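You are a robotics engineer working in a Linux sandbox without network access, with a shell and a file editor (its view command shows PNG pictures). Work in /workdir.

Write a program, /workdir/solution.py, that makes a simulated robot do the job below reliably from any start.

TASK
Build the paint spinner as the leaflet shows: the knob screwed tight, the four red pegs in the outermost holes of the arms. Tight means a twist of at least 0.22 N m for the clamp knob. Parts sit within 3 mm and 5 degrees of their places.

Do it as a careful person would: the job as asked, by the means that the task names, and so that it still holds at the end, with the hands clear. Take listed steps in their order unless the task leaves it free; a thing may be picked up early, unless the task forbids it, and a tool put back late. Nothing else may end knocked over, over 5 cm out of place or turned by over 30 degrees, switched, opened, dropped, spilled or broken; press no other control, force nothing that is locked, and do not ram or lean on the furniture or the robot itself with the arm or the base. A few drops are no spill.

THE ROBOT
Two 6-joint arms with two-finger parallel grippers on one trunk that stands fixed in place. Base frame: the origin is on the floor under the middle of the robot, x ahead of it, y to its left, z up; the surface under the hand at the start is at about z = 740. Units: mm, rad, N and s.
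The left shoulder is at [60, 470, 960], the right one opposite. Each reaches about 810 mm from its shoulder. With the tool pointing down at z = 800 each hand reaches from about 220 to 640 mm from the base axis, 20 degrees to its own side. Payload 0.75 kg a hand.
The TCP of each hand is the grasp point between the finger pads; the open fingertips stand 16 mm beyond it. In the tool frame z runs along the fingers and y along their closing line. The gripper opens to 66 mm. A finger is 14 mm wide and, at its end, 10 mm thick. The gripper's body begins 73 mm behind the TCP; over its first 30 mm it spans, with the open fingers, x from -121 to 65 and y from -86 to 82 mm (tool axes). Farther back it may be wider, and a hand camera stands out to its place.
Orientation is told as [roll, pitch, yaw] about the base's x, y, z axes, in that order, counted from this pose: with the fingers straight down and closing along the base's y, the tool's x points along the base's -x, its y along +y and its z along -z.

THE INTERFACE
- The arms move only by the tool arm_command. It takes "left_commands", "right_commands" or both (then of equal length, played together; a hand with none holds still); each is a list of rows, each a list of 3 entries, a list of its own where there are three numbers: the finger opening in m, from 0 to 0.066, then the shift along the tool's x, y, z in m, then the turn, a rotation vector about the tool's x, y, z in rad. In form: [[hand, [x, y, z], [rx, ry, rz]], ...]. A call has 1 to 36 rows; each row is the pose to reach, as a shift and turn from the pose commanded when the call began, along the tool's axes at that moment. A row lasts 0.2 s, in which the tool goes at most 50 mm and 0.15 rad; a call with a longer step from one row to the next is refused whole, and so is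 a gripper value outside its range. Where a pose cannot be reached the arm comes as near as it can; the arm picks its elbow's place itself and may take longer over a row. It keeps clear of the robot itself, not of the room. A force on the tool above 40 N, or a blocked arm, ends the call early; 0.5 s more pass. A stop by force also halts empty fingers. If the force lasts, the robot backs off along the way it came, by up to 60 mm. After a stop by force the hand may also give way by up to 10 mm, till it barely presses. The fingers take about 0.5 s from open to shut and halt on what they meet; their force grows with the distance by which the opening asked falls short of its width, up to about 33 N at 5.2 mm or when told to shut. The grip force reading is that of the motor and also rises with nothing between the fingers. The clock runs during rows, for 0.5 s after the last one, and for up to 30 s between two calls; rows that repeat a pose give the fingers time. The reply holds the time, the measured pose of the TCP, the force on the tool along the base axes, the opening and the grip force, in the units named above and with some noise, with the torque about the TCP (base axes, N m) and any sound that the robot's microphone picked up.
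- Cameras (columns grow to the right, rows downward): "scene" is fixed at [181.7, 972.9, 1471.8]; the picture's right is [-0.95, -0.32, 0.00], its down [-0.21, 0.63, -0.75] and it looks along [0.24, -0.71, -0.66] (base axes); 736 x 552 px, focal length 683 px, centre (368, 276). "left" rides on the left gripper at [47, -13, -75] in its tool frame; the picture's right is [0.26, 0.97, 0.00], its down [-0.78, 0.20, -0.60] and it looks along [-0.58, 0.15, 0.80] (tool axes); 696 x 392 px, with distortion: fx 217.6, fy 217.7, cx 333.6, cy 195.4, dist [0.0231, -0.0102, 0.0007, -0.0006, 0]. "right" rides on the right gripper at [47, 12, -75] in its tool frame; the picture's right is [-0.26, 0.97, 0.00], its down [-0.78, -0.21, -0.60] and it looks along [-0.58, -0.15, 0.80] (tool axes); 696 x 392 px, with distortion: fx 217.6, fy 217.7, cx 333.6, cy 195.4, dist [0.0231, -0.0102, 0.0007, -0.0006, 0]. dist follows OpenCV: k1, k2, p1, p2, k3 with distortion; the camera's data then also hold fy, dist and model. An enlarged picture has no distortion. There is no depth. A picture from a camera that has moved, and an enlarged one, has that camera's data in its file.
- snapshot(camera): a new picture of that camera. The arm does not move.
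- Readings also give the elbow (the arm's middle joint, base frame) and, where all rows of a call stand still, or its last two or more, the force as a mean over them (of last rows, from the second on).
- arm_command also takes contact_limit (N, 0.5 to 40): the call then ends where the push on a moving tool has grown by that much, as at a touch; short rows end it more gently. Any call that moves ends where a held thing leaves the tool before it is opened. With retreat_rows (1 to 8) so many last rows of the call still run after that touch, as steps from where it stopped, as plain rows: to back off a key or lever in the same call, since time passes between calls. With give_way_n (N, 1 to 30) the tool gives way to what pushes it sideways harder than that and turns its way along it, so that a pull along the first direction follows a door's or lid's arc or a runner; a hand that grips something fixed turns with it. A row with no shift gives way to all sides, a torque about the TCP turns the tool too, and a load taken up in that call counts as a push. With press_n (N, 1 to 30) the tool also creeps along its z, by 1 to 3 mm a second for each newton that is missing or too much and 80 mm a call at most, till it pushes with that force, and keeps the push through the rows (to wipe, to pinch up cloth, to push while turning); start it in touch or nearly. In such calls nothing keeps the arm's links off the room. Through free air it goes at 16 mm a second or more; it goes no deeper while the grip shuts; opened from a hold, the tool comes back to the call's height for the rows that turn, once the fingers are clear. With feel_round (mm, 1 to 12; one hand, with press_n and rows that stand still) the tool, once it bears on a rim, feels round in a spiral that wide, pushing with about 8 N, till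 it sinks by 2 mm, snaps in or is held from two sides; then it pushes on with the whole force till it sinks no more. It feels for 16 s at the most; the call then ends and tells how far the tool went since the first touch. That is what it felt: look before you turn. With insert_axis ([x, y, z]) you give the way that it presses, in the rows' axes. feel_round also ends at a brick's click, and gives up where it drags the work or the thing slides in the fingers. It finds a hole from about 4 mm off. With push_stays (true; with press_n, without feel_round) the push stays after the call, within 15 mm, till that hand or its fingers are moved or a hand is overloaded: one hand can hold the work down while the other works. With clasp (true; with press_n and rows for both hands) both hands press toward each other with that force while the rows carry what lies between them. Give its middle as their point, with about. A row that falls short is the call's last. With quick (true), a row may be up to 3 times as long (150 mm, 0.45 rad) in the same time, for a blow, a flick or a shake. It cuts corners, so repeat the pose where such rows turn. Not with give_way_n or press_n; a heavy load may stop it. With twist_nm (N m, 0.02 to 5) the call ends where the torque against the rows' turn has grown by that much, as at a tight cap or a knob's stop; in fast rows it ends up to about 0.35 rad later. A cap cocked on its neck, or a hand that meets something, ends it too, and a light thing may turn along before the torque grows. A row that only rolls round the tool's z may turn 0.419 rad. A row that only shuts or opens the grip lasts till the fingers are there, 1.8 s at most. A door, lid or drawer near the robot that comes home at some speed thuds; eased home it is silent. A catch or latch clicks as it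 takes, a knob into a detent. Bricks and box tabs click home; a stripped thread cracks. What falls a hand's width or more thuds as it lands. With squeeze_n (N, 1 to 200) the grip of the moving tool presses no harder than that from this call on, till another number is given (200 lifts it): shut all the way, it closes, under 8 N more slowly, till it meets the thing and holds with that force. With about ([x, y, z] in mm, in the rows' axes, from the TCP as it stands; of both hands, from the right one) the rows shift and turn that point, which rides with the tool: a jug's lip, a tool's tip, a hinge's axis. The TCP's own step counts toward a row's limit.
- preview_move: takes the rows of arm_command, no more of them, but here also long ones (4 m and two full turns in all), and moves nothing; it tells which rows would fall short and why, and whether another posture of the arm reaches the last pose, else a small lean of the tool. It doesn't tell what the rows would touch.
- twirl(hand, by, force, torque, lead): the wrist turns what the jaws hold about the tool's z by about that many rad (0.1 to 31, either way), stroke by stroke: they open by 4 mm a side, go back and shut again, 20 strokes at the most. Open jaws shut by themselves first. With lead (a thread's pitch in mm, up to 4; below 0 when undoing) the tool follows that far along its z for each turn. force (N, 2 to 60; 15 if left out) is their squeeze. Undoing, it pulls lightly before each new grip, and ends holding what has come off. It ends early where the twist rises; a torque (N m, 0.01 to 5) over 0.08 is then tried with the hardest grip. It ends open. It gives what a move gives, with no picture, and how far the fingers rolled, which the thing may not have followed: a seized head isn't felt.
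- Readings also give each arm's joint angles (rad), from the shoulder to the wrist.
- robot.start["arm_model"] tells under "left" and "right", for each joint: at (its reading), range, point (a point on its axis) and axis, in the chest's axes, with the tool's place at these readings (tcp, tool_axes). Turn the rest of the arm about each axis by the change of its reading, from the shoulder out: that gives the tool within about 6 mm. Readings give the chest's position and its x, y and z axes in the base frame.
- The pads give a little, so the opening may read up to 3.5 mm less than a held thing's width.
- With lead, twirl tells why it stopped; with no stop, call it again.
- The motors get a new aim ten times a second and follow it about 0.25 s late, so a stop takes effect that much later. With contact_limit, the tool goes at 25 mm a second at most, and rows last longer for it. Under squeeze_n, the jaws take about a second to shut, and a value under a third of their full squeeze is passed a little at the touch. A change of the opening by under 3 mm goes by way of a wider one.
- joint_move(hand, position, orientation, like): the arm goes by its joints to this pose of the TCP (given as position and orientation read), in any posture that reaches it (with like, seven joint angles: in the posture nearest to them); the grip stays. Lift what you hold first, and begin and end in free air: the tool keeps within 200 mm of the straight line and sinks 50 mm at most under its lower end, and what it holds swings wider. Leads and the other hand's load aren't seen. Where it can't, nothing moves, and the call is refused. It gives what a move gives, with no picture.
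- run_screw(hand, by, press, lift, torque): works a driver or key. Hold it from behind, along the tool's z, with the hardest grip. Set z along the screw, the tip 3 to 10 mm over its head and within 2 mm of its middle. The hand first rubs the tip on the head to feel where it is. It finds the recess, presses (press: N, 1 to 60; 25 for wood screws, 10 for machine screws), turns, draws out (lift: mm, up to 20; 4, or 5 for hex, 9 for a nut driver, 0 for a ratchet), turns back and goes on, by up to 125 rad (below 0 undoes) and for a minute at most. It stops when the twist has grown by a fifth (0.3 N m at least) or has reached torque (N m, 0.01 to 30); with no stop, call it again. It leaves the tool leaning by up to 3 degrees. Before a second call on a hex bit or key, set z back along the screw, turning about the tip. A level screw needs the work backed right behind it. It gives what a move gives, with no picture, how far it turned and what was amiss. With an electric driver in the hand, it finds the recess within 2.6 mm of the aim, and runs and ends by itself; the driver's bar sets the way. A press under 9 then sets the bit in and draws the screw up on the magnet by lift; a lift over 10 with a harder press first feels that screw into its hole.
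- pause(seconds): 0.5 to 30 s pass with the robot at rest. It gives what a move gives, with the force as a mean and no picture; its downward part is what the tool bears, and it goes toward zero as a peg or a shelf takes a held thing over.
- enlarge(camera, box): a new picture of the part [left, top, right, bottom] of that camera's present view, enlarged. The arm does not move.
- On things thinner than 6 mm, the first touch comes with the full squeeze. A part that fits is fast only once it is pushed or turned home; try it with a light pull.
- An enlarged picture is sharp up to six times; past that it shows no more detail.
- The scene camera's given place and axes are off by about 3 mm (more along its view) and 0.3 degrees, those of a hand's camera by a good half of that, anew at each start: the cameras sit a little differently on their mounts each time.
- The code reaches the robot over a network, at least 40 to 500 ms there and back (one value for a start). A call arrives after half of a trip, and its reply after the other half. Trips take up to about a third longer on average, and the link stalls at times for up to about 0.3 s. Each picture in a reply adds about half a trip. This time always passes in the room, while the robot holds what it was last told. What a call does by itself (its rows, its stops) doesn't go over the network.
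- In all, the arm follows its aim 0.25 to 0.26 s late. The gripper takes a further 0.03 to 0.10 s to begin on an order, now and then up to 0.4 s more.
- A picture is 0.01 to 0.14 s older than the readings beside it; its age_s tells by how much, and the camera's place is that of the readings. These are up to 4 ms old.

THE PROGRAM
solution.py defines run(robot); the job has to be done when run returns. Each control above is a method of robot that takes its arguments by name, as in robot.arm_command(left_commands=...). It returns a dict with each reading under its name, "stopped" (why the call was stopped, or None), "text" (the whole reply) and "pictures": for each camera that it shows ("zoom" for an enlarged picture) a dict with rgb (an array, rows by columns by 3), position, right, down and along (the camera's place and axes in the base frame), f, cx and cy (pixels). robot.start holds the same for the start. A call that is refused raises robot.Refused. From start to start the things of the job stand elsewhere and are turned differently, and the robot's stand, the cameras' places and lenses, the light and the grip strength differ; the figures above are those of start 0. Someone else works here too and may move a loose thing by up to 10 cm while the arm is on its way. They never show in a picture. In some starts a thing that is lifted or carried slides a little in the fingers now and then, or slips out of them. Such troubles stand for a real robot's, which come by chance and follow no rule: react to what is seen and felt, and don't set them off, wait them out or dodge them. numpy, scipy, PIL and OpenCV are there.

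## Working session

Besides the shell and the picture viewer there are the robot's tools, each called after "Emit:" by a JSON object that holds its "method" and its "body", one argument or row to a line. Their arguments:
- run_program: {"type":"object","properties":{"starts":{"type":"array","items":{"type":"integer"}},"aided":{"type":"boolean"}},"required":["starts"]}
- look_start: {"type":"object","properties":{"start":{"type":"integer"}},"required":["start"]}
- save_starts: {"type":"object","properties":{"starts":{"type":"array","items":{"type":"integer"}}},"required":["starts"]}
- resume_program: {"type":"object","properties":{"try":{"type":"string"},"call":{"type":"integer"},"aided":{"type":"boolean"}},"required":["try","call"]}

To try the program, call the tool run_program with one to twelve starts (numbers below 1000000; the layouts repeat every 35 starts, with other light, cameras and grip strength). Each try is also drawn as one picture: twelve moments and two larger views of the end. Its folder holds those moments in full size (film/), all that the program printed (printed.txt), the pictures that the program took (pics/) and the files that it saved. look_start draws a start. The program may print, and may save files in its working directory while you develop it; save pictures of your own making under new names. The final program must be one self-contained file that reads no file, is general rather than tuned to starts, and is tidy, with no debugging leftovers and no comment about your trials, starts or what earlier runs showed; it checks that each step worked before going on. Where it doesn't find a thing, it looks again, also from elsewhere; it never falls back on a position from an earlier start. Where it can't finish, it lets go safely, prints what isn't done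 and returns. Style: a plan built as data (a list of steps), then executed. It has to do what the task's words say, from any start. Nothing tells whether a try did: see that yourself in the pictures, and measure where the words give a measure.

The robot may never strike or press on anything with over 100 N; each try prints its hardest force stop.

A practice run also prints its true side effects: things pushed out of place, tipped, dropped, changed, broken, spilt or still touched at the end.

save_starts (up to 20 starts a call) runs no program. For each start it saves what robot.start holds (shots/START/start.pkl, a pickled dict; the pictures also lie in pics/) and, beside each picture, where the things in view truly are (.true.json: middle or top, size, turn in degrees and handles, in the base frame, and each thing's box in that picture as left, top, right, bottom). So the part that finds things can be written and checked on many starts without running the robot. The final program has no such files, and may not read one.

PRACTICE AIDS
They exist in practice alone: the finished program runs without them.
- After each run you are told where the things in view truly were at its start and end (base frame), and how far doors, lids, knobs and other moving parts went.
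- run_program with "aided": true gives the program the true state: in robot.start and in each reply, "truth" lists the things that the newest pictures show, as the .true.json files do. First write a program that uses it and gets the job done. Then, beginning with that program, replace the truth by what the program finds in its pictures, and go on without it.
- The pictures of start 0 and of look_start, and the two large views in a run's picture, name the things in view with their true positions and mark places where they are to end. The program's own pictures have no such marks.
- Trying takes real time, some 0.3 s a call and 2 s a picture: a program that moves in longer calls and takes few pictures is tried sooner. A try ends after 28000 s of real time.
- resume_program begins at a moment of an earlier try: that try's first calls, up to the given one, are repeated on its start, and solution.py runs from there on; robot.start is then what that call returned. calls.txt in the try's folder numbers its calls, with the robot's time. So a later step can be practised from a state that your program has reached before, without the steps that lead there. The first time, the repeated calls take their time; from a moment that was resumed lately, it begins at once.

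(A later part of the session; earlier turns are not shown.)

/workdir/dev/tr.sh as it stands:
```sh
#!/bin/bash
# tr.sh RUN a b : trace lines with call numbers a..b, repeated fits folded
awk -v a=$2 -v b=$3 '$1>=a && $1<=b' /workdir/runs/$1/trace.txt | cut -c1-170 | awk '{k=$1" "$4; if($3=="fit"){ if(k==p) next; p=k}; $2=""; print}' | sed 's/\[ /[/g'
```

Emit:
{"method": "run_program", "body": {
  "starts": [0,3,5,6,7,8,9,10,15,17],
  "aided": true
}}

```text
start 0: the program ran to its end; ended at 1210 s after 493 calls; force stops 0; side effects: none; picture: runs/028_start0/film.png
truly, at the start (base frame, mm): spinner foot middle [351.0, 153.0, 777.0], turned 6.0 degrees; splash bowl middle [455.0, 456.0, 788.0], turned 16.0 degrees; ball bearing middle [421.0, -148.0, 751.0], turned -161.0 degrees; spinner hub middle [310.0, -215.0, 772.0], turned 97.0 degrees; blue spinner arm middle [468.0, 30.0, 752.0], turned 175.0 degrees; orange spinner arm middle [495.0, -312.0, 752.0], turned -3.0 degrees; carrier peg middle [485.0, 169.0, 766.0], turned 154.0 degrees; carrier peg middle [590.0, -44.0, 766.0], turned -94.0 degrees; carrier peg middle [314.0, -14.0, 766.0], turned 11.0 degrees; carrier peg middle [610.0, 87.0, 766.0], turned -25.0 degrees; clamp knob middle [605.0, -177.0, 755.0], turned 69.0 degrees; spinner board middle [441.0, 133.0, 743.0], turned -91.0 degrees; peg holder middle [541.0, -159.0, 753.0], turned -91.0 degrees; spinner leaflet middle [747.0, 127.0, 873.0], turned -89.0 degrees
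truly, at the end (base frame, mm): splash bowl middle [331.0, 212.0, 810.0], turned -35.0 degrees; spinner hub middle [331.0, 211.0, 812.0], turned 120.0 degrees; blue spinner arm middle [413.0, 135.0, 856.0], turned 144.0 degrees; orange spinner arm middle [495.0, -311.0, 752.0], turned -3.0 degrees; carrier peg middle [485.0, 169.0, 766.0], turned 154.0 degrees; carrier peg middle [590.0, -44.0, 766.0], turned -94.0 degrees; carrier peg middle [314.0, -14.0, 766.0], turned 11.0 degrees; carrier peg middle [610.0, 87.0, 766.0], turned -25.0 degrees; clamp knob middle [605.0, -176.0, 755.0], turned 69.0 degrees; teal t-shirt middle [300.0, -695.0, 762.0]
lay the blue arm on the hub: the left hand was stopped: stopped in row 24 (left hand): the held thing left the tool; the commanded pose is now the measured one
lay the blue arm on the hub: the blue arm is nowhere to be seen
lay the blue arm on the hub: the blue arm is nowhere to be seen
lay the blue arm on the hub: the blue arm is nowhere to be seen
not done: lay the blue arm on the hub; lay the orange arm across it; set the knob on the stud; screw the knob tight; put a peg in an outermost hole of the blue arm; put a peg in an outermost hole of the blue arm; put a peg in an outermost hole of the orange arm; put a peg in an outermost hole of the orange arm; take the hands away

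start 3: the program ran to its end; ended at 1101 s after 641 calls; force stops 0; side effects: none; picture: runs/028_start3/film.png
truly, at the start (base frame, mm): spinner foot middle [541.0, 237.0, 777.0], turned 113.0 degrees; splash bowl middle [402.0, 515.0, 788.0], turned 125.0 degrees; ball bearing middle [404.0, -311.0, 745.0], turned 8.0 degrees; spinner hub middle [320.0, -112.0, 772.0], turned 20.0 degrees; blue spinner arm middle [425.0, -33.0, 752.0], turned 96.0 degrees; orange spinner arm middle [473.0, -95.0, 752.0], turned -90.0 degrees; carrier peg middle [518.0, 45.0, 766.0], turned 61.0 degrees; carrier peg middle [622.0, -5.0, 766.0], turned 135.0 degrees; carrier peg middle [614.0, -166.0, 766.0], turned 35.0 degrees; carrier peg middle [559.0, 122.0, 766.0], turned -143.0 degrees; clamp knob middle [359.0, 12.0, 755.0], turned -85.0 degrees; peg holder middle [553.0, -95.0, 753.0], turned -90.0 degrees; spinner board middle [448.0, 195.0, 743.0], turned -90.0 degrees
truly, at the end (base frame, mm): splash bowl middle [384.0, 235.0, 810.0], turned 82.0 degrees; spinner hub middle [384.0, 235.0, 812.0], turned -6.0 degrees; blue spinner arm middle [384.0, 234.0, 822.0], turned 85.0 degrees; orange spinner arm middle [384.0, 235.0, 822.0], turned -6.0 degrees; carrier peg middle [292.0, 244.0, 837.0], turned 96.0 degrees; carrier peg middle [622.0, -5.0, 766.0], turned 136.0 degrees; carrier peg middle [614.0, -166.0, 766.0], turned 35.0 degrees; carrier peg middle [475.0, 225.0, 837.0], turned -130.0 degrees; clamp knob middle [384.0, 235.0, 837.0], turned -138.0 degrees; teal t-shirt middle [300.0, -645.0, 762.0]
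put a peg in an outermost hole of the orange arm: the peg is out of reach
put a peg in an outermost hole of the orange arm: the peg is out of reach
put a peg in an outermost hole of the orange arm: the peg is out of reach
put a peg in an outermost hole of the orange arm: the peg is out of reach
not done: put a peg in an outermost hole of the orange arm; put a peg in an outermost hole of the orange arm; take the hands away

start 5: the program ran to its end; ended at 1829 s after 988 calls; force stops 0; side effects: none; picture: runs/028_start5/film.png
truly, at the start (base frame, mm): spinner foot middle [458.0, 62.0, 777.0], turned -147.0 degrees; splash bowl middle [418.0, 450.0, 788.0], turned -7.0 degrees; ball bearing middle [362.0, 225.0, 751.0], turned 151.0 degrees; spinner hub middle [319.0, -106.0, 772.0], turned -165.0 degrees; blue spinner arm middle [286.0, -370.0, 751.0], turned 95.0 degrees; orange spinner arm middle [473.0, -195.0, 752.0], turned -90.0 degrees; carrier peg middle [414.0, -245.0, 766.0], turned 9.0 degrees; carrier peg middle [562.0, -64.0, 766.0], turned 158.0 degrees; carrier peg middle [327.0, 11.0, 766.0], turned 26.0 degrees; carrier peg middle [337.0, -292.0, 766.0], turned 60.0 degrees; clamp knob middle [501.0, -339.0, 755.0], turned -78.0 degrees; peg holder middle [553.0, -195.0, 753.0], turned -90.0 degrees; spinner board middle [448.0, 95.0, 743.0], turned -90.0 degrees
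truly, at the end (base frame, mm): splash bowl middle [511.0, 139.0, 810.0], turned -53.0 degrees; spinner hub middle [512.0, 139.0, 812.0], turned 165.0 degrees; blue spinner arm middle [511.0, 139.0, 822.0], turned -104.0 degrees; orange spinner arm middle [511.0, 139.0, 822.0], turned 165.0 degrees; carrier peg middle [527.0, 233.0, 842.0], turned 65.0 degrees; clamp knob middle [512.0, 139.0, 837.0], turned -23.0 degrees; teal t-shirt middle [300.0, -745.0, 762.0]
set the knob on the stud: the knob was not where it had been
put a peg in an outermost hole of the orange arm: the peg does not go on
put a peg in an outermost hole of the orange arm: the peg is not in its place
put a peg in an outermost hole of the orange arm: the peg was not where it had been
put a peg in an outermost hole of the orange arm: the peg is out of reach
put a peg in an outermost hole of the orange arm: the peg is out of reach
not done: put a peg in an outermost hole of the orange arm; take the hands away

start 6: the program ran to its end; ended at 1363 s after 728 calls; force stops 0; side effects: none; picture: runs/028_start6/film.png
truly, at the start (base frame, mm): spinner foot middle [534.0, 224.0, 777.0], turned -28.0 degrees; splash bowl middle [557.0, 485.0, 788.0], turned -90.0 degrees; ball bearing middle [340.0, -63.0, 751.0], turned 42.0 degrees; spinner hub middle [672.0, -207.0, 772.0], turned 60.0 degrees; blue spinner arm middle [468.0, -95.0, 752.0], turned -90.0 degrees; orange spinner arm middle [523.0, -95.0, 752.0], turned -90.0 degrees; carrier peg middle [421.0, 2.0, 766.0], turned -3.0 degrees; carrier peg middle [386.0, 176.0, 766.0], turned 103.0 degrees; carrier peg middle [523.0, 72.0, 766.0], turned 134.0 degrees; carrier peg middle [603.0, 109.0, 766.0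], turned -90.0 degrees; clamp knob middle [470.0, 63.0, 755.0], turned -77.0 degrees; spinner board middle [498.0, 195.0, 743.0], turned -90.0 degrees; peg holder middle [603.0, -95.0, 753.0], turned -90.0 degrees
truly, at the end (base frame, mm): spinner foot middle [402.0, 219.0, 777.0], turned -25.0 degrees; splash bowl middle [403.0, 219.0, 810.0], turned -113.0 degrees; spinner hub middle [402.0, 219.0, 812.0], turned 78.0 degrees; blue spinner arm middle [402.0, 219.0, 822.0], turned -101.0 degrees; orange spinner arm middle [402.0, 219.0, 822.0], turned -12.0 degrees; carrier peg middle [312.0, 238.0, 837.0], turned -1.0 degrees; carrier peg middle [499.0, 200.0, 843.0], turned -112.0 degrees; carrier peg middle [385.0, 129.0, 837.0], turned 114.0 degrees; carrier peg middle [476.0, 256.0, 780.0], turned 160.0 degrees; clamp knob middle [402.0, 219.0, 837.0], turned -119.0 degrees; teal t-shirt middle [350.0, -645.0, 762.0]

start 7: the program ran to its end; ended at 1765 s after 906 calls; force stops 0; side effects: none; picture: runs/028_start7/film.png
truly, at the start (base frame, mm): spinner foot middle [319.0, 322.0, 777.0], turned -49.0 degrees; splash bowl middle [413.0, 621.0, 788.0], turned -124.0 degrees; ball bearing middle [377.0, 174.0, 751.0], turned 9.0 degrees; spinner hub middle [438.0, -211.0, 766.0], turned 41.0 degrees; blue spinner arm middle [286.0, -148.0, 752.0], turned 93.0 degrees; orange spinner arm middle [473.0, 5.0, 752.0], turned -90.0 degrees; carrier peg middle [383.0, -118.0, 766.0], turned -58.0 degrees; carrier peg middle [476.0, 144.0, 766.0], turned 117.0 degrees; carrier peg middle [467.0, -128.0, 766.0], turned 45.0 degrees; carrier peg middle [509.0, -154.0, 766.0], turned 150.0 degrees; clamp knob middle [278.0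, 143.0, 755.0], turned -33.0 degrees; peg holder middle [553.0, 5.0, 753.0], turned -90.0 degrees; spinner board middle [448.0, 295.0, 743.0], turned -90.0 degrees; spinner leaflet middle [745.0, 295.0, 873.0], turned -90.0 degrees
truly, at the end (base frame, mm): splash bowl middle [319.0, 321.0, 810.0], turned -173.0 degrees; spinner hub middle [320.0, 321.0, 812.0], turned 65.0 degrees; blue spinner arm middle [320.0, 321.0, 822.0], turned 66.0 degrees; orange spinner arm middle [320.0, 321.0, 822.0], turned 154.0 degrees; carrier peg middle [237.0, 360.0, 837.0], turned -60.0 degrees; carrier peg middle [396.0, 278.0, 842.0], turned -147.0 degrees; carrier peg middle [284.0, 257.0, 836.0], turned -15.0 degrees; clamp knob middle [320.0, 321.0, 837.0], turned -103.0 degrees; teal t-shirt middle [300.0, -545.0, 762.0]; spinner board middle [448.0, 295.0, 743.0], turned -90.0 degrees
stand the foot within reach: the fingers closed to 0 mm on the bearing
stand the foot within reach: something has been moved
put a peg in an outermost hole of the orange arm: the peg is not in its place
put a peg in an outermost hole of the orange arm: the peg is nowhere to be seen
put a peg in an outermost hole of the orange arm: the peg is nowhere to be seen
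put a peg in an outermost hole of the orange arm: the peg is nowhere to be seen
not done: put a peg in an outermost hole of the orange arm; put a peg in an outermost hole of the orange arm; take the hands away

start 8: the program ran to its end; ended at 1741 s after 827 calls; force stops 0; side effects: none; picture: runs/028_start8/film.png
truly, at the start (base frame, mm): spinner foot middle [525.0, 187.0, 777.0], turned -97.0 degrees; splash bowl middle [421.0, 451.0, 788.0], turned -176.0 degrees; ball bearing middle [313.0, -244.0, 751.0], turned 41.0 degrees; spinner hub middle [348.0, 6.0, 772.0], turned -165.0 degrees; blue spinner arm middle [418.0, -95.0, 752.0], turned -90.0 degrees; orange spinner arm middle [473.0, -95.0, 752.0], turned -90.0 degrees; carrier peg middle [272.0, -5.0, 766.0], turned 66.0 degrees; carrier peg middle [474.0, 67.0, 766.0], turned -92.0 degrees; carrier peg middle [509.0, -45.0, 766.0], turned -54.0 degrees; carrier peg middle [292.0, -156.0, 766.0], turned 163.0 degrees; clamp knob middle [444.0, -237.0, 755.0], turned 126.0 degrees; spinner board middle [448.0, 195.0, 743.0], turned -90.0 degrees; peg holder middle [553.0, -95.0, 753.0], turned -90.0 degrees
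truly, at the end (base frame, mm): spinner foot middle [398.0, 219.0, 777.0], turned -95.0 degrees; splash bowl middle [398.0, 218.0, 810.0], turned 158.0 degrees; spinner hub middle [398.0, 219.0, 812.0], turned 155.0 degrees; blue spinner arm middle [398.0, 219.0, 822.0], turned -114.0 degrees; orange spinner arm middle [398.0, 219.0, 822.0], turned -25.0 degrees; carrier peg middle [316.0, -135.0, 754.0], turned 129.0 degrees; clamp knob middle [398.0, 219.0, 837.0], turned 74.0 degrees; teal t-shirt middle [300.0, -645.0, 762.0]
put a peg in an outermost hole of the blue arm: the fingers closed to 0 mm on the peg
put a peg in an outermost hole of the blue arm: the peg is nowhere to be seen
put a peg in an outermost hole of the blue arm: the peg is nowhere to be seen
put a peg in an outermost hole of the blue arm: the peg is nowhere to be seen
not done: put a peg in an outermost hole of the blue arm; put a peg in an outermost hole of the orange arm; put a peg in an outermost hole of the orange arm; take the hands away

start 9: the program ran to its end; ended at 942 s after 584 calls; force stops 0; side effects: none; picture: runs/028_start9/film.png
truly, at the start (base frame, mm): spinner foot middle [480.0, 286.0, 777.0], turned -11.0 degrees; splash bowl middle [408.0, 548.0, 788.0], turned -80.0 degrees; ball bearing middle [287.0, 225.0, 751.0], turned -129.0 degrees; spinner hub middle [283.0, 134.0, 772.0], turned -148.0 degrees; blue spinner arm middle [373.0, -144.0, 752.0], turned 85.0 degrees; orange spinner arm middle [481.0, -60.0, 752.0], turned 88.0 degrees; carrier peg middle [319.0, -23.0, 766.0], turned 136.0 degrees; carrier peg middle [333.0, 243.0, 766.0], turned -154.0 degrees; carrier peg middle [599.0, -80.0, 766.0], turned 127.0 degrees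; carrier peg middle [324.0, -132.0, 766.0], turned -24.0 degrees; clamp knob middle [612.0, -190.0, 749.0], turned -177.0 degrees; spinner board middle [448.0, 295.0, 743.0], turned -90.0 degrees; peg holder middle [553.0, 5.0, 753.0], turned -90.0 degrees
truly, at the end (base frame, mm): spinner foot middle [453.0, 254.0, 777.0], turned -9.0 degrees; splash bowl middle [452.0, 254.0, 810.0], turned -135.0 degrees; spinner hub middle [453.0, 254.0, 812.0], turned 143.0 degrees; blue spinner arm middle [453.0, 255.0, 822.0], turned -37.0 degrees; orange spinner arm middle [453.0, 255.0, 822.0], turned 54.0 degrees; carrier peg middle [380.0, 310.0, 837.0], turned 159.0 degrees; carrier peg middle [306.0, 356.0, 766.0], turned -141.0 degrees; carrier peg middle [599.0, -80.0, 766.0], turned 127.0 degrees; carrier peg middle [324.0, -132.0, 766.0], turned -24.0 degrees; clamp knob middle [453.0, 254.0, 837.0], turned 171.0 degrees; teal t-shirt middle [300.0, -545.0, 762.0]; spinner board middle [448.0, 295.0, 743.0], turned -90.0 degrees
put a peg in an outermost hole of the blue arm: the peg is not in its place
put a peg in an outermost hole of the blue arm: the fingers closed to 20 mm on the peg
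put a peg in an outermost hole of the blue arm: the fingers closed to 20 mm on the peg
put a peg in an outermost hole of the blue arm: the peg is out of reach
not done: put a peg in an outermost hole of the blue arm; put a peg in an outermost hole of the blue arm; put a peg in an outermost hole of the orange arm; put a peg in an outermost hole of the orange arm; take the hands away

start 10: the program ran to its end; ended at 1434 s after 883 calls; force stops 0; side effects: none; picture: runs/028_start10/film.png
truly, at the start (base frame, mm): spinner foot middle [342.0, 261.0, 777.0], turned -89.0 degrees; splash bowl middle [423.0, 518.0, 788.0], turned 31.0 degrees; ball bearing middle [396.0, 128.0, 751.0], turned 135.0 degrees; spinner hub middle [317.0, 73.0, 772.0], turned 153.0 degrees; blue spinner arm middle [418.0, -95.0, 752.0], turned -90.0 degrees; orange spinner arm middle [468.0, -81.0, 752.0], turned 83.0 degrees; carrier peg middle [513.0, -91.0, 766.0], turned -83.0 degrees; carrier peg middle [392.0, -311.0, 760.0], turned -4.0 degrees; carrier peg middle [562.0, 61.0, 766.0], turned -40.0 degrees; carrier peg middle [361.0, 5.0, 766.0], turned -140.0 degrees; clamp knob middle [338.0, -224.0, 755.0], turned -4.0 degrees; peg holder middle [553.0, -95.0, 753.0], turned -90.0 degrees; spinner board middle [448.0, 195.0, 743.0], turned -90.0 degrees
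truly, at the end (base frame, mm): splash bowl middle [345.0, 265.0, 810.0], turned -7.0 degrees; spinner hub middle [345.0, 264.0, 812.0], turned 13.0 degrees; blue spinner arm middle [345.0, 264.0, 822.0], turned 13.0 degrees; orange spinner arm middle [345.0, 264.0, 822.0], turned 104.0 degrees; carrier peg middle [323.0, 354.0, 837.0], turned -64.0 degrees; carrier peg middle [368.0, 175.0, 837.0], turned 48.0 degrees; carrier peg middle [391.0, 203.0, 780.0], turned -84.0 degrees; carrier peg middle [356.0, 200.0, 780.0], turned 38.0 degrees; clamp knob middle [345.0, 264.0, 837.0], turned -125.0 degrees; teal t-shirt middle [300.0, -645.0, 762.0]
screw the knob tight: the right hand was stopped: stopped in row 11 (right hand): the arm was blocked; the commanded pose is now the measured one
put a peg in an outermost hole of the orange arm: the peg is not in its place

start 15: the program ran to its end; ended at 1629 s after 872 calls; force stops 0; side effects: none; picture: runs/028_start15/film.png
truly, at the start (base frame, mm): spinner foot middle [565.0, 223.0, 777.0], turned -140.0 degrees; splash bowl middle [458.0, 514.0, 788.0], turned -32.0 degrees; ball bearing middle [399.0, -210.0, 751.0], turned 148.0 degrees; spinner hub middle [338.0, -101.0, 772.0], turned 48.0 degrees; blue spinner arm middle [325.0, -268.0, 752.0], turned 95.0 degrees; orange spinner arm middle [558.0, -92.0, 752.0], turned -88.0 degrees; carrier peg middle [437.0, 20.0, 766.0], turned 136.0 degrees; carrier peg middle [452.0, -63.0, 766.0], turned -152.0 degrees; carrier peg middle [646.0, -242.0, 766.0], turned 115.0 degrees; carrier peg middle [418.0, -57.0, 766.0], turned -102.0 degrees; clamp knob middle [597.0, -353.0, 749.0], turned -27.0 degrees; spinner board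 middle [493.0, 155.0, 743.0], turned -89.0 degrees; peg holder middle [602.0, -134.0, 753.0], turned -89.0 degrees; spinner leaflet middle [795.0, 145.0, 873.0], turned -90.0 degrees; teal t-shirt middle [350.0, -695.0, 762.0]
truly, at the end (base frame, mm): splash bowl middle [470.0, 196.0, 810.0], turned -65.0 degrees; spinner hub middle [470.0, 196.0, 812.0], turned 47.0 degrees; blue spinner arm middle [470.0, 196.0, 822.0], turned 137.0 degrees; orange spinner arm middle [470.0, 196.0, 822.0], turned -132.0 degrees; carrier peg middle [401.0, 266.0, 843.0], turned 13.0 degrees; carrier peg middle [452.0, -63.0, 766.0], turned -152.0 degrees; carrier peg middle [537.0, 134.0, 837.0], turned -115.0 degrees; clamp knob middle [470.0, 196.0, 837.0], turned 59.0 degrees; teal t-shirt middle [350.0, -695.0, 762.0]
put a peg in an outermost hole of the blue arm: the peg is not in its place
put a peg in an outermost hole of the blue arm: the peg is nowhere to be seen
put a peg in an outermost hole of the blue arm: the peg is nowhere to be seen
put a peg in an outermost hole of the blue arm: the peg is nowhere to be seen
not done: put a peg in an outermost hole of the blue arm; put a peg in an outermost hole of the orange arm; put a peg in an outermost hole of the orange arm; take the hands away

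start 17: the program ran to its end; ended at 660 s after 376 calls; force stops 0; side effects: none; picture: runs/028_start17/film.png
truly, at the start (base frame, mm): spinner foot middle [527.0, 347.0, 777.0], turned -84.0 degrees; splash bowl middle [400.0, 598.0, 788.0], turned 170.0 degrees; ball bearing middle [498.0, 110.0, 751.0], turned 23.0 degrees; spinner hub middle [401.0, 196.0, 772.0], turned 161.0 degrees; blue spinner arm middle [405.0, -47.0, 752.0], turned -90.0 degrees; orange spinner arm middle [669.0, -140.0, 746.0], turned -97.0 degrees; carrier peg middle [472.0, 180.0, 766.0], turned -84.0 degrees; carrier peg middle [344.0, 135.0, 766.0], turned 165.0 degrees; carrier peg middle [573.0, 228.0, 766.0], turned 87.0 degrees; carrier peg middle [469.0, -201.0, 766.0], turned 28.0 degrees; clamp knob middle [371.0, -211.0, 754.0], turned -11.0 degrees; spinner board middle [438.0, 243.0, 743.0], turned -90.0 degrees; peg holder middle [540.0, -48.0, 753.0], turned -90.0 degrees; spinner leaflet middle [739.0, 230.0, 873.0], turned -89.0 degrees
truly, at the end (base frame, mm): splash bowl middle [325.0, 297.0, 810.0], turned 112.0 degrees; spinner hub middle [325.0, 297.0, 812.0], turned 179.0 degrees; blue spinner arm middle [325.0, 297.0, 822.0], turned -1.0 degrees; orange spinner arm middle [325.0, 297.0, 822.0], turned -91.0 degrees; carrier peg middle [472.0, 180.0, 766.0], turned -84.0 degrees; carrier peg middle [344.0, 135.0, 766.0], turned 165.0 degrees; carrier peg middle [573.0, 228.0, 766.0], turned 87.0 degrees; carrier peg middle [469.0, -201.0, 766.0], turned 28.0 degrees; clamp knob middle [371.0, -211.0, 754.0], turned -12.0 degrees; spinner board middle [438.0, 243.0, 743.0], turned -90.0 degrees
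stand the foot within reach: the hub was not where it had been
lay the orange arm across it: row 1 steps farther than a row can; nothing moved
lay the orange arm across it: the orange arm was not where it had been
set the knob on the stud: row 2 steps farther than a row can; nothing moved
set the knob on the stud: row 2 steps farther than a row can; nothing moved
set the knob on the stud: row 2 steps farther than a row can; nothing moved
set the knob on the stud: row 2 steps farther than a row can; nothing moved
not done: set the knob on the stud; screw the knob tight; put a peg in an outermost hole of the blue arm; put a peg in an outermost hole of the blue arm; put a peg in an outermost hole of the orange arm; put a peg in an outermost hole of the orange arm; take the hands away
```

```bash
cd /workdir; for s in 0 3 5 6 7 8 9 10 15 17; do tail -1 runs/028_start$s/trace.txt; done; for s in 3 5 6 7 8 9 10 15 17; do echo "== $s"; grep -E "lower|sits|seat |stand " runs/028_start$s/trace.txt | grep -v check_ | awk '{ if($3=="seat"){printf "\n%s %s %s: ",$1,$4,$(NF-2); on=1} else if($3=="stand"){on=0} else if(on&&$3=="lower"){s=$0; gsub(/.*off \[ */,"",s); gsub(/\].*/,"",s); split(s,a," +"); printf "%s ",a[3]} else if(on&&$3=="sits"){printf "%s ",substr($4,1,1)} }' | grep -v "peg" | awk 'NF>0{printf "%s | ",$0}' | sed 's/([0-9]*,//g; s/l-*[0-9]*\/[^ ]*//g; s/0,//g'; echo; done
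```

```text
 493 1210  END cpu 348 real 1859 rss 280
 641 1101  END cpu 123 real 2316 rss 286
 988 1829  END cpu 165 real 3200 rss 280
 728 1363  END cpu 143 real 2794 rss 286
 906 1765  END cpu 201 real 2956 rss 280
 827 1741  END cpu 188 real 2755 rss 280
 584  942  END cpu 120 real 2020 rss 280
 883 1434  END cpu 145 real 3158 rss 280
 872 1629  END cpu 196 real 2746 rss 280
 370  657  END cpu 126 real 1335 rss 280
== 3
77 bowl 22): -0.9 T T  | 141 bearing 36): 0.7 T T  | 181 hub 40): -0.1 T T  | 223 blue 30): -2.1 T T  | 294 orange 0): 18.9 18.8 8.3 2.5 F 7.9 7.6 8.2 7.8 7.6 7.8 6.1 8.2 8.1 F 16.8 0.8 T T  | 407 knob 19): 0.7 T T T  | 
== 5
72 bowl 22): -0.1 T T  | 107 bearing 36): 25.7 23.6 18.4 8.6 10.9 0.8 T T  | 167 hub 40): 0.5 T T  | 242 blue 30): -0.9 T T  | 308 orange 0): 14.8 -1.8 T T  | 389 knob 19): 0.7 T T T  | 
== 6
98 bowl 22): 0.5 T T  | 136 bearing 36): 0.8 T T  | 206 hub 40): 0.2 T T  | 277 blue 30): -0.6 T T  | 343 orange 0): -0.3 T T  | 409 knob 19): 0.8 T T T  | 
== 7
81 bowl 22): 2.4 T T  | 114 bearing 36): 0.3 T T  | 186 hub 40): -0.1 T T  | 228 blue 30): -0.8 T T  | 270 orange 0): -0.2 F 16.9 1.9 T T  | 334 knob 19): 1.2 T T T  | 
== 8
72 bowl 22): 11.8 1. T T  | 138 bearing 36): 0.6 T T  | 178 hub 40): -0. T T  | 218 blue 30): -0.1 T T  | 285 orange 0): 5.6 -0.3 T T  | 357 knob 19): 3.8 0.7 T T T  | 
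== 9
94 bowl 22): 0.2 T T  | 128 bearing 36): 1.6 T T  | 171 hub 40): 1.1 T T  | 209 blue 30): 0.4 T T  | 274 orange 0): 20.4 17.1 0.2 T T  | 353 knob 19): 4.7 0.9 T T T  | 
== 10
83 bowl 22): 0. T T  | 115 bearing 36): 0.5 T T  | 152 hub 40): 0.3 T T  | 190 blue 30): 0.1 T T  | 233 orange 0): 6. -0.4 T T  | 302 knob 19): 0.4 T T T  | 
== 15
98 bowl 22): 2.6 T T  | 154 bearing 36): 0.5 T T  | 195 hub 40): 0.6 T T  | 265 blue 30): 3.3 -0.5 T T  | 309 orange 0): -0.6 T T  | 376 knob 19): 0.2 T T T  | 
== 17
104 bowl 22): 0.9 T T  | 142 bearing 36): 1. T T  | 181 hub 40): -0.3 T T  | 220 blue 30): -1.9 T T  | 316 orange 0): 13.1 0.8 F 5.7 -0.3 T T  | 
```

```bash
cd /workdir && n=$(grep -m1 "fit_part peg" runs/028_start6/trace.txt | awk '{print $1}'); dev/tr.sh 028_start6 $n 728 | awk '/ seat /{on=1} /fit_part/{on=0} on||/take|stand/'
```

```text
587  take peg[377. 409. 745.] l0/-0.00(0.0)@[377. 409.]
601  seat peg(-92, 0, 1) l0/-0.00(0.0)@[491. 194.]
601  line_up peg(-92, 0, 1)
603  fit blue arm 1.00 d [-0.4 -0.2 0.7] tilt 0.4 err[-0.8 0.9 0.7] t0
604  fit peg 0.83 d [-2.7 1. 0.7] tilt 0.7 err[-1.2 0.3 1. ] t1
607  fit peg 0.85 d [-0.3 -0.1 0.1] tilt 0.8 err[-0.8 -0. 1.3] t0
607  fit blue arm 1.00 d [0.1 -0.3 -0. ] tilt 0.8 err[-0.8 0.5 -0. ] t0
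616  lower off [0.2 0.1 -1.5] F [1.4 -0.3 3.1] w 14.5
617  fit peg 0.68 d [0.6 0.2 0.4] tilt 2.0 err[-0.8 0.1 1.3] t1
617  fit blue arm 0.97 d [-1.3 0.7 -1.2] tilt 2.5 err[-2.1 1. -1.2] t2
617  sits True [-2.4 0.4 1.6] tilt 2.4
620  check_seated peg[491. 192. 816.] peg(-92, 0, 1)
621  fit blue arm 0.97 d [0.7 -0.7 0.5] tilt 1.7 err[-0.5 0.4 0.5] t0
621  fit peg 0.74 d [-0.7 -0.2 -1.3] tilt 1.1 err[-1.4 0.7 -0.8] t0
621  sits True [0.6 0.4 -1.3] tilt 2.4
621  take peg[420. 2. 745.] l0/0.15(0.1)@[420. 2.]
634  seat peg(92, 0, 1) l0/0.15(0.1)@[313. 245.]
634  line_up peg(92, 0, 1)
636  fit blue arm 1.00 d [0.1 0.4 0.2] tilt 0.4 err[-0.3 1. 0.2] t0
637  fit peg 0.84 d [-0.9 0.6 1.2] tilt 0.3 err[-0.4 0.5 -0.1] t1
640  fit peg 0.90 d [0. 0. 0.3] tilt 1.0 err[-0.2 0.6 0.1] t0
640  fit blue arm 0.98 d [0.1 0.1 0. ] tilt 0.9 err[-0.2 1.1 0. ] t0
650  lower off [-0.6 0.5 -1.2] F [0. -0.2 3.9] w 14.6
651  fit peg 0.76 d [0.4 0.1 0. ] tilt 1.5 err[-0.7 0.4 0. ] t1
651  fit blue arm 1.00 d [-0.3 0.3 0.4] tilt 3.4 err[0.3 1.2 0.4] t2
651  sits True [-0.3 0.2 1.3] tilt 2.0
654  check_seated peg[313. 247. 815.] peg(92, 0, 1)
655  fit blue arm 0.92 d [-0.1 -0.6 0.1] tilt 0.5 err[-0.6 0.8 0.1] t0
655  fit peg 0.81 d [-0.5 0.2 2.7] tilt 2.7 err[-1.9 0.6 2. ] t0
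655  sits True [0.5 -0. 2.7] tilt 2.2
655  take peg[603. 108. 746.] l0/0.30(0.9)@[603. 108.]
670  seat peg(-92, 0, 1) l0/0.30(0.6)@[421. 310.]
670  line_up peg(-92, 0, 1)
673  fit orange arm 0.93 d [0.4 1.2 -1.2] tilt 2.2 err[-0.4 2.1 -1.2] t0
674  fit peg 0.94 d [-0.9 -2.6 3.8] tilt 1.1 err[-1.8 1.8 -0.4] t1
677  fit peg 0.94 d [0.1 0.2 0. ] tilt 2.4 err[-0.9 1.7 -0.3] t2
677  fit orange arm 0.99 d [-0.6 -0.5 -0.2] tilt 0.4 err[-0.8 1.6 -0.2] t0
687  lower off [1.1 -0.4 -0.7] F [0.3 0.4 3.1] w 14.5
688  fit peg 0.94 d [0. 1.2 -0.2] tilt 1.5 err[-0.8 2.3 0.1] t0
688  fit orange arm 1.00 d [-0.2 1. -1. ] tilt 0.7 err[-0.9 1.5 -1. ] t1
688  sits True [-1.1 0.5 0.9] tilt 2.1
691  check_seated peg[420. 312. 816.] peg(-92, 0, 1)
692  fit orange arm 0.99 d [0.6 -1.1 -0. ] tilt 0.1 err[-0.4 0.4 -0. ] t0
692  fit peg 0.90 d [0.5 0.2 -1.8] tilt 2.3 err[-0.6 1.6 -2. ] t0
692  sits True [-0.3 0.4 -1.8] tilt 2.3
692  take peg[523. 72. 745.] l0/-0.15(1.4)@[523. 72.]
705  seat peg(92, 0, 1) l0/-0.15(0.3)@[384. 130.]
705  line_up peg(92, 0, 1)
707  fit orange arm 1.00 d [-0.2 0.1 -0. ] tilt 0.7 err[-0.7 0.5 -0. ] t0
708  fit peg 0.87 d [-0.7 -0.7 -0.6] tilt 0.6 err[-1.1 1.2 0.1] t0
711  fit peg 0.87 d [-0. -0.2 0.4] tilt 1.1 err[-0.8 0.5 0.4] t1
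711  fit orange arm 0.99 d [0.3 -0.2 -0.3] tilt 1.5 err[-0.4 0.4 -0.3] t0
717  lower off [-0.1 -2.6 4. ] F [0.1 -4.5 5.4] w 14.4
722  lower off [-0.1 -0.4 -0.8] F [1. -1.2 3.5] w 14.4
723  fit peg 0.69 d [-0.3 -0.6 -0.5] tilt 2.0 err[-1.1 0.5 0.3] t1
723  fit orange arm 0.95 d [-0.6 -0.7 0.8] tilt 2.2 err[-0.9 1.5 0.8] t2
723  sits True [0.9 0. 1.1] tilt 4.1
726  check_seated peg[382. 128. 816.] peg(92, 0, 1)
727  fit orange arm 0.98 d [0.1 0.2 0. ] tilt 0.5 err[-0.7 0.8 0. ] t0
727  fit peg 0.98 d [-0.1 0.1 1.6] tilt 0.6 err[-0.9 0.4 0.9] t0
727  sits True [-0.1 -0.1 1.6] tilt 0.7
728  END cpu 143 real 2794 rss 286
```

```bash
cd /workdir && wc -l src/* && ls runs | tail -15
```

```text
  109 src/a_geometry.py
  178 src/b_arm.py
   91 src/c_view.py
  104 src/e_shapes.py
  112 src/f_parts.py
   96 src/g_fit.py
  117 src/h_calibration.py
   46 src/i_search.py
  172 src/j_planner.py
  179 src/k_bench.py
  272 src/l_hands.py
  284 src/m_builder.py
 1760 total
027_start1
027_start2
027_start3
027_start4
027_start5
028_start0
028_start10
028_start15
028_start17
028_start3
028_start5
028_start6
028_start7
028_start8
028_start9
```

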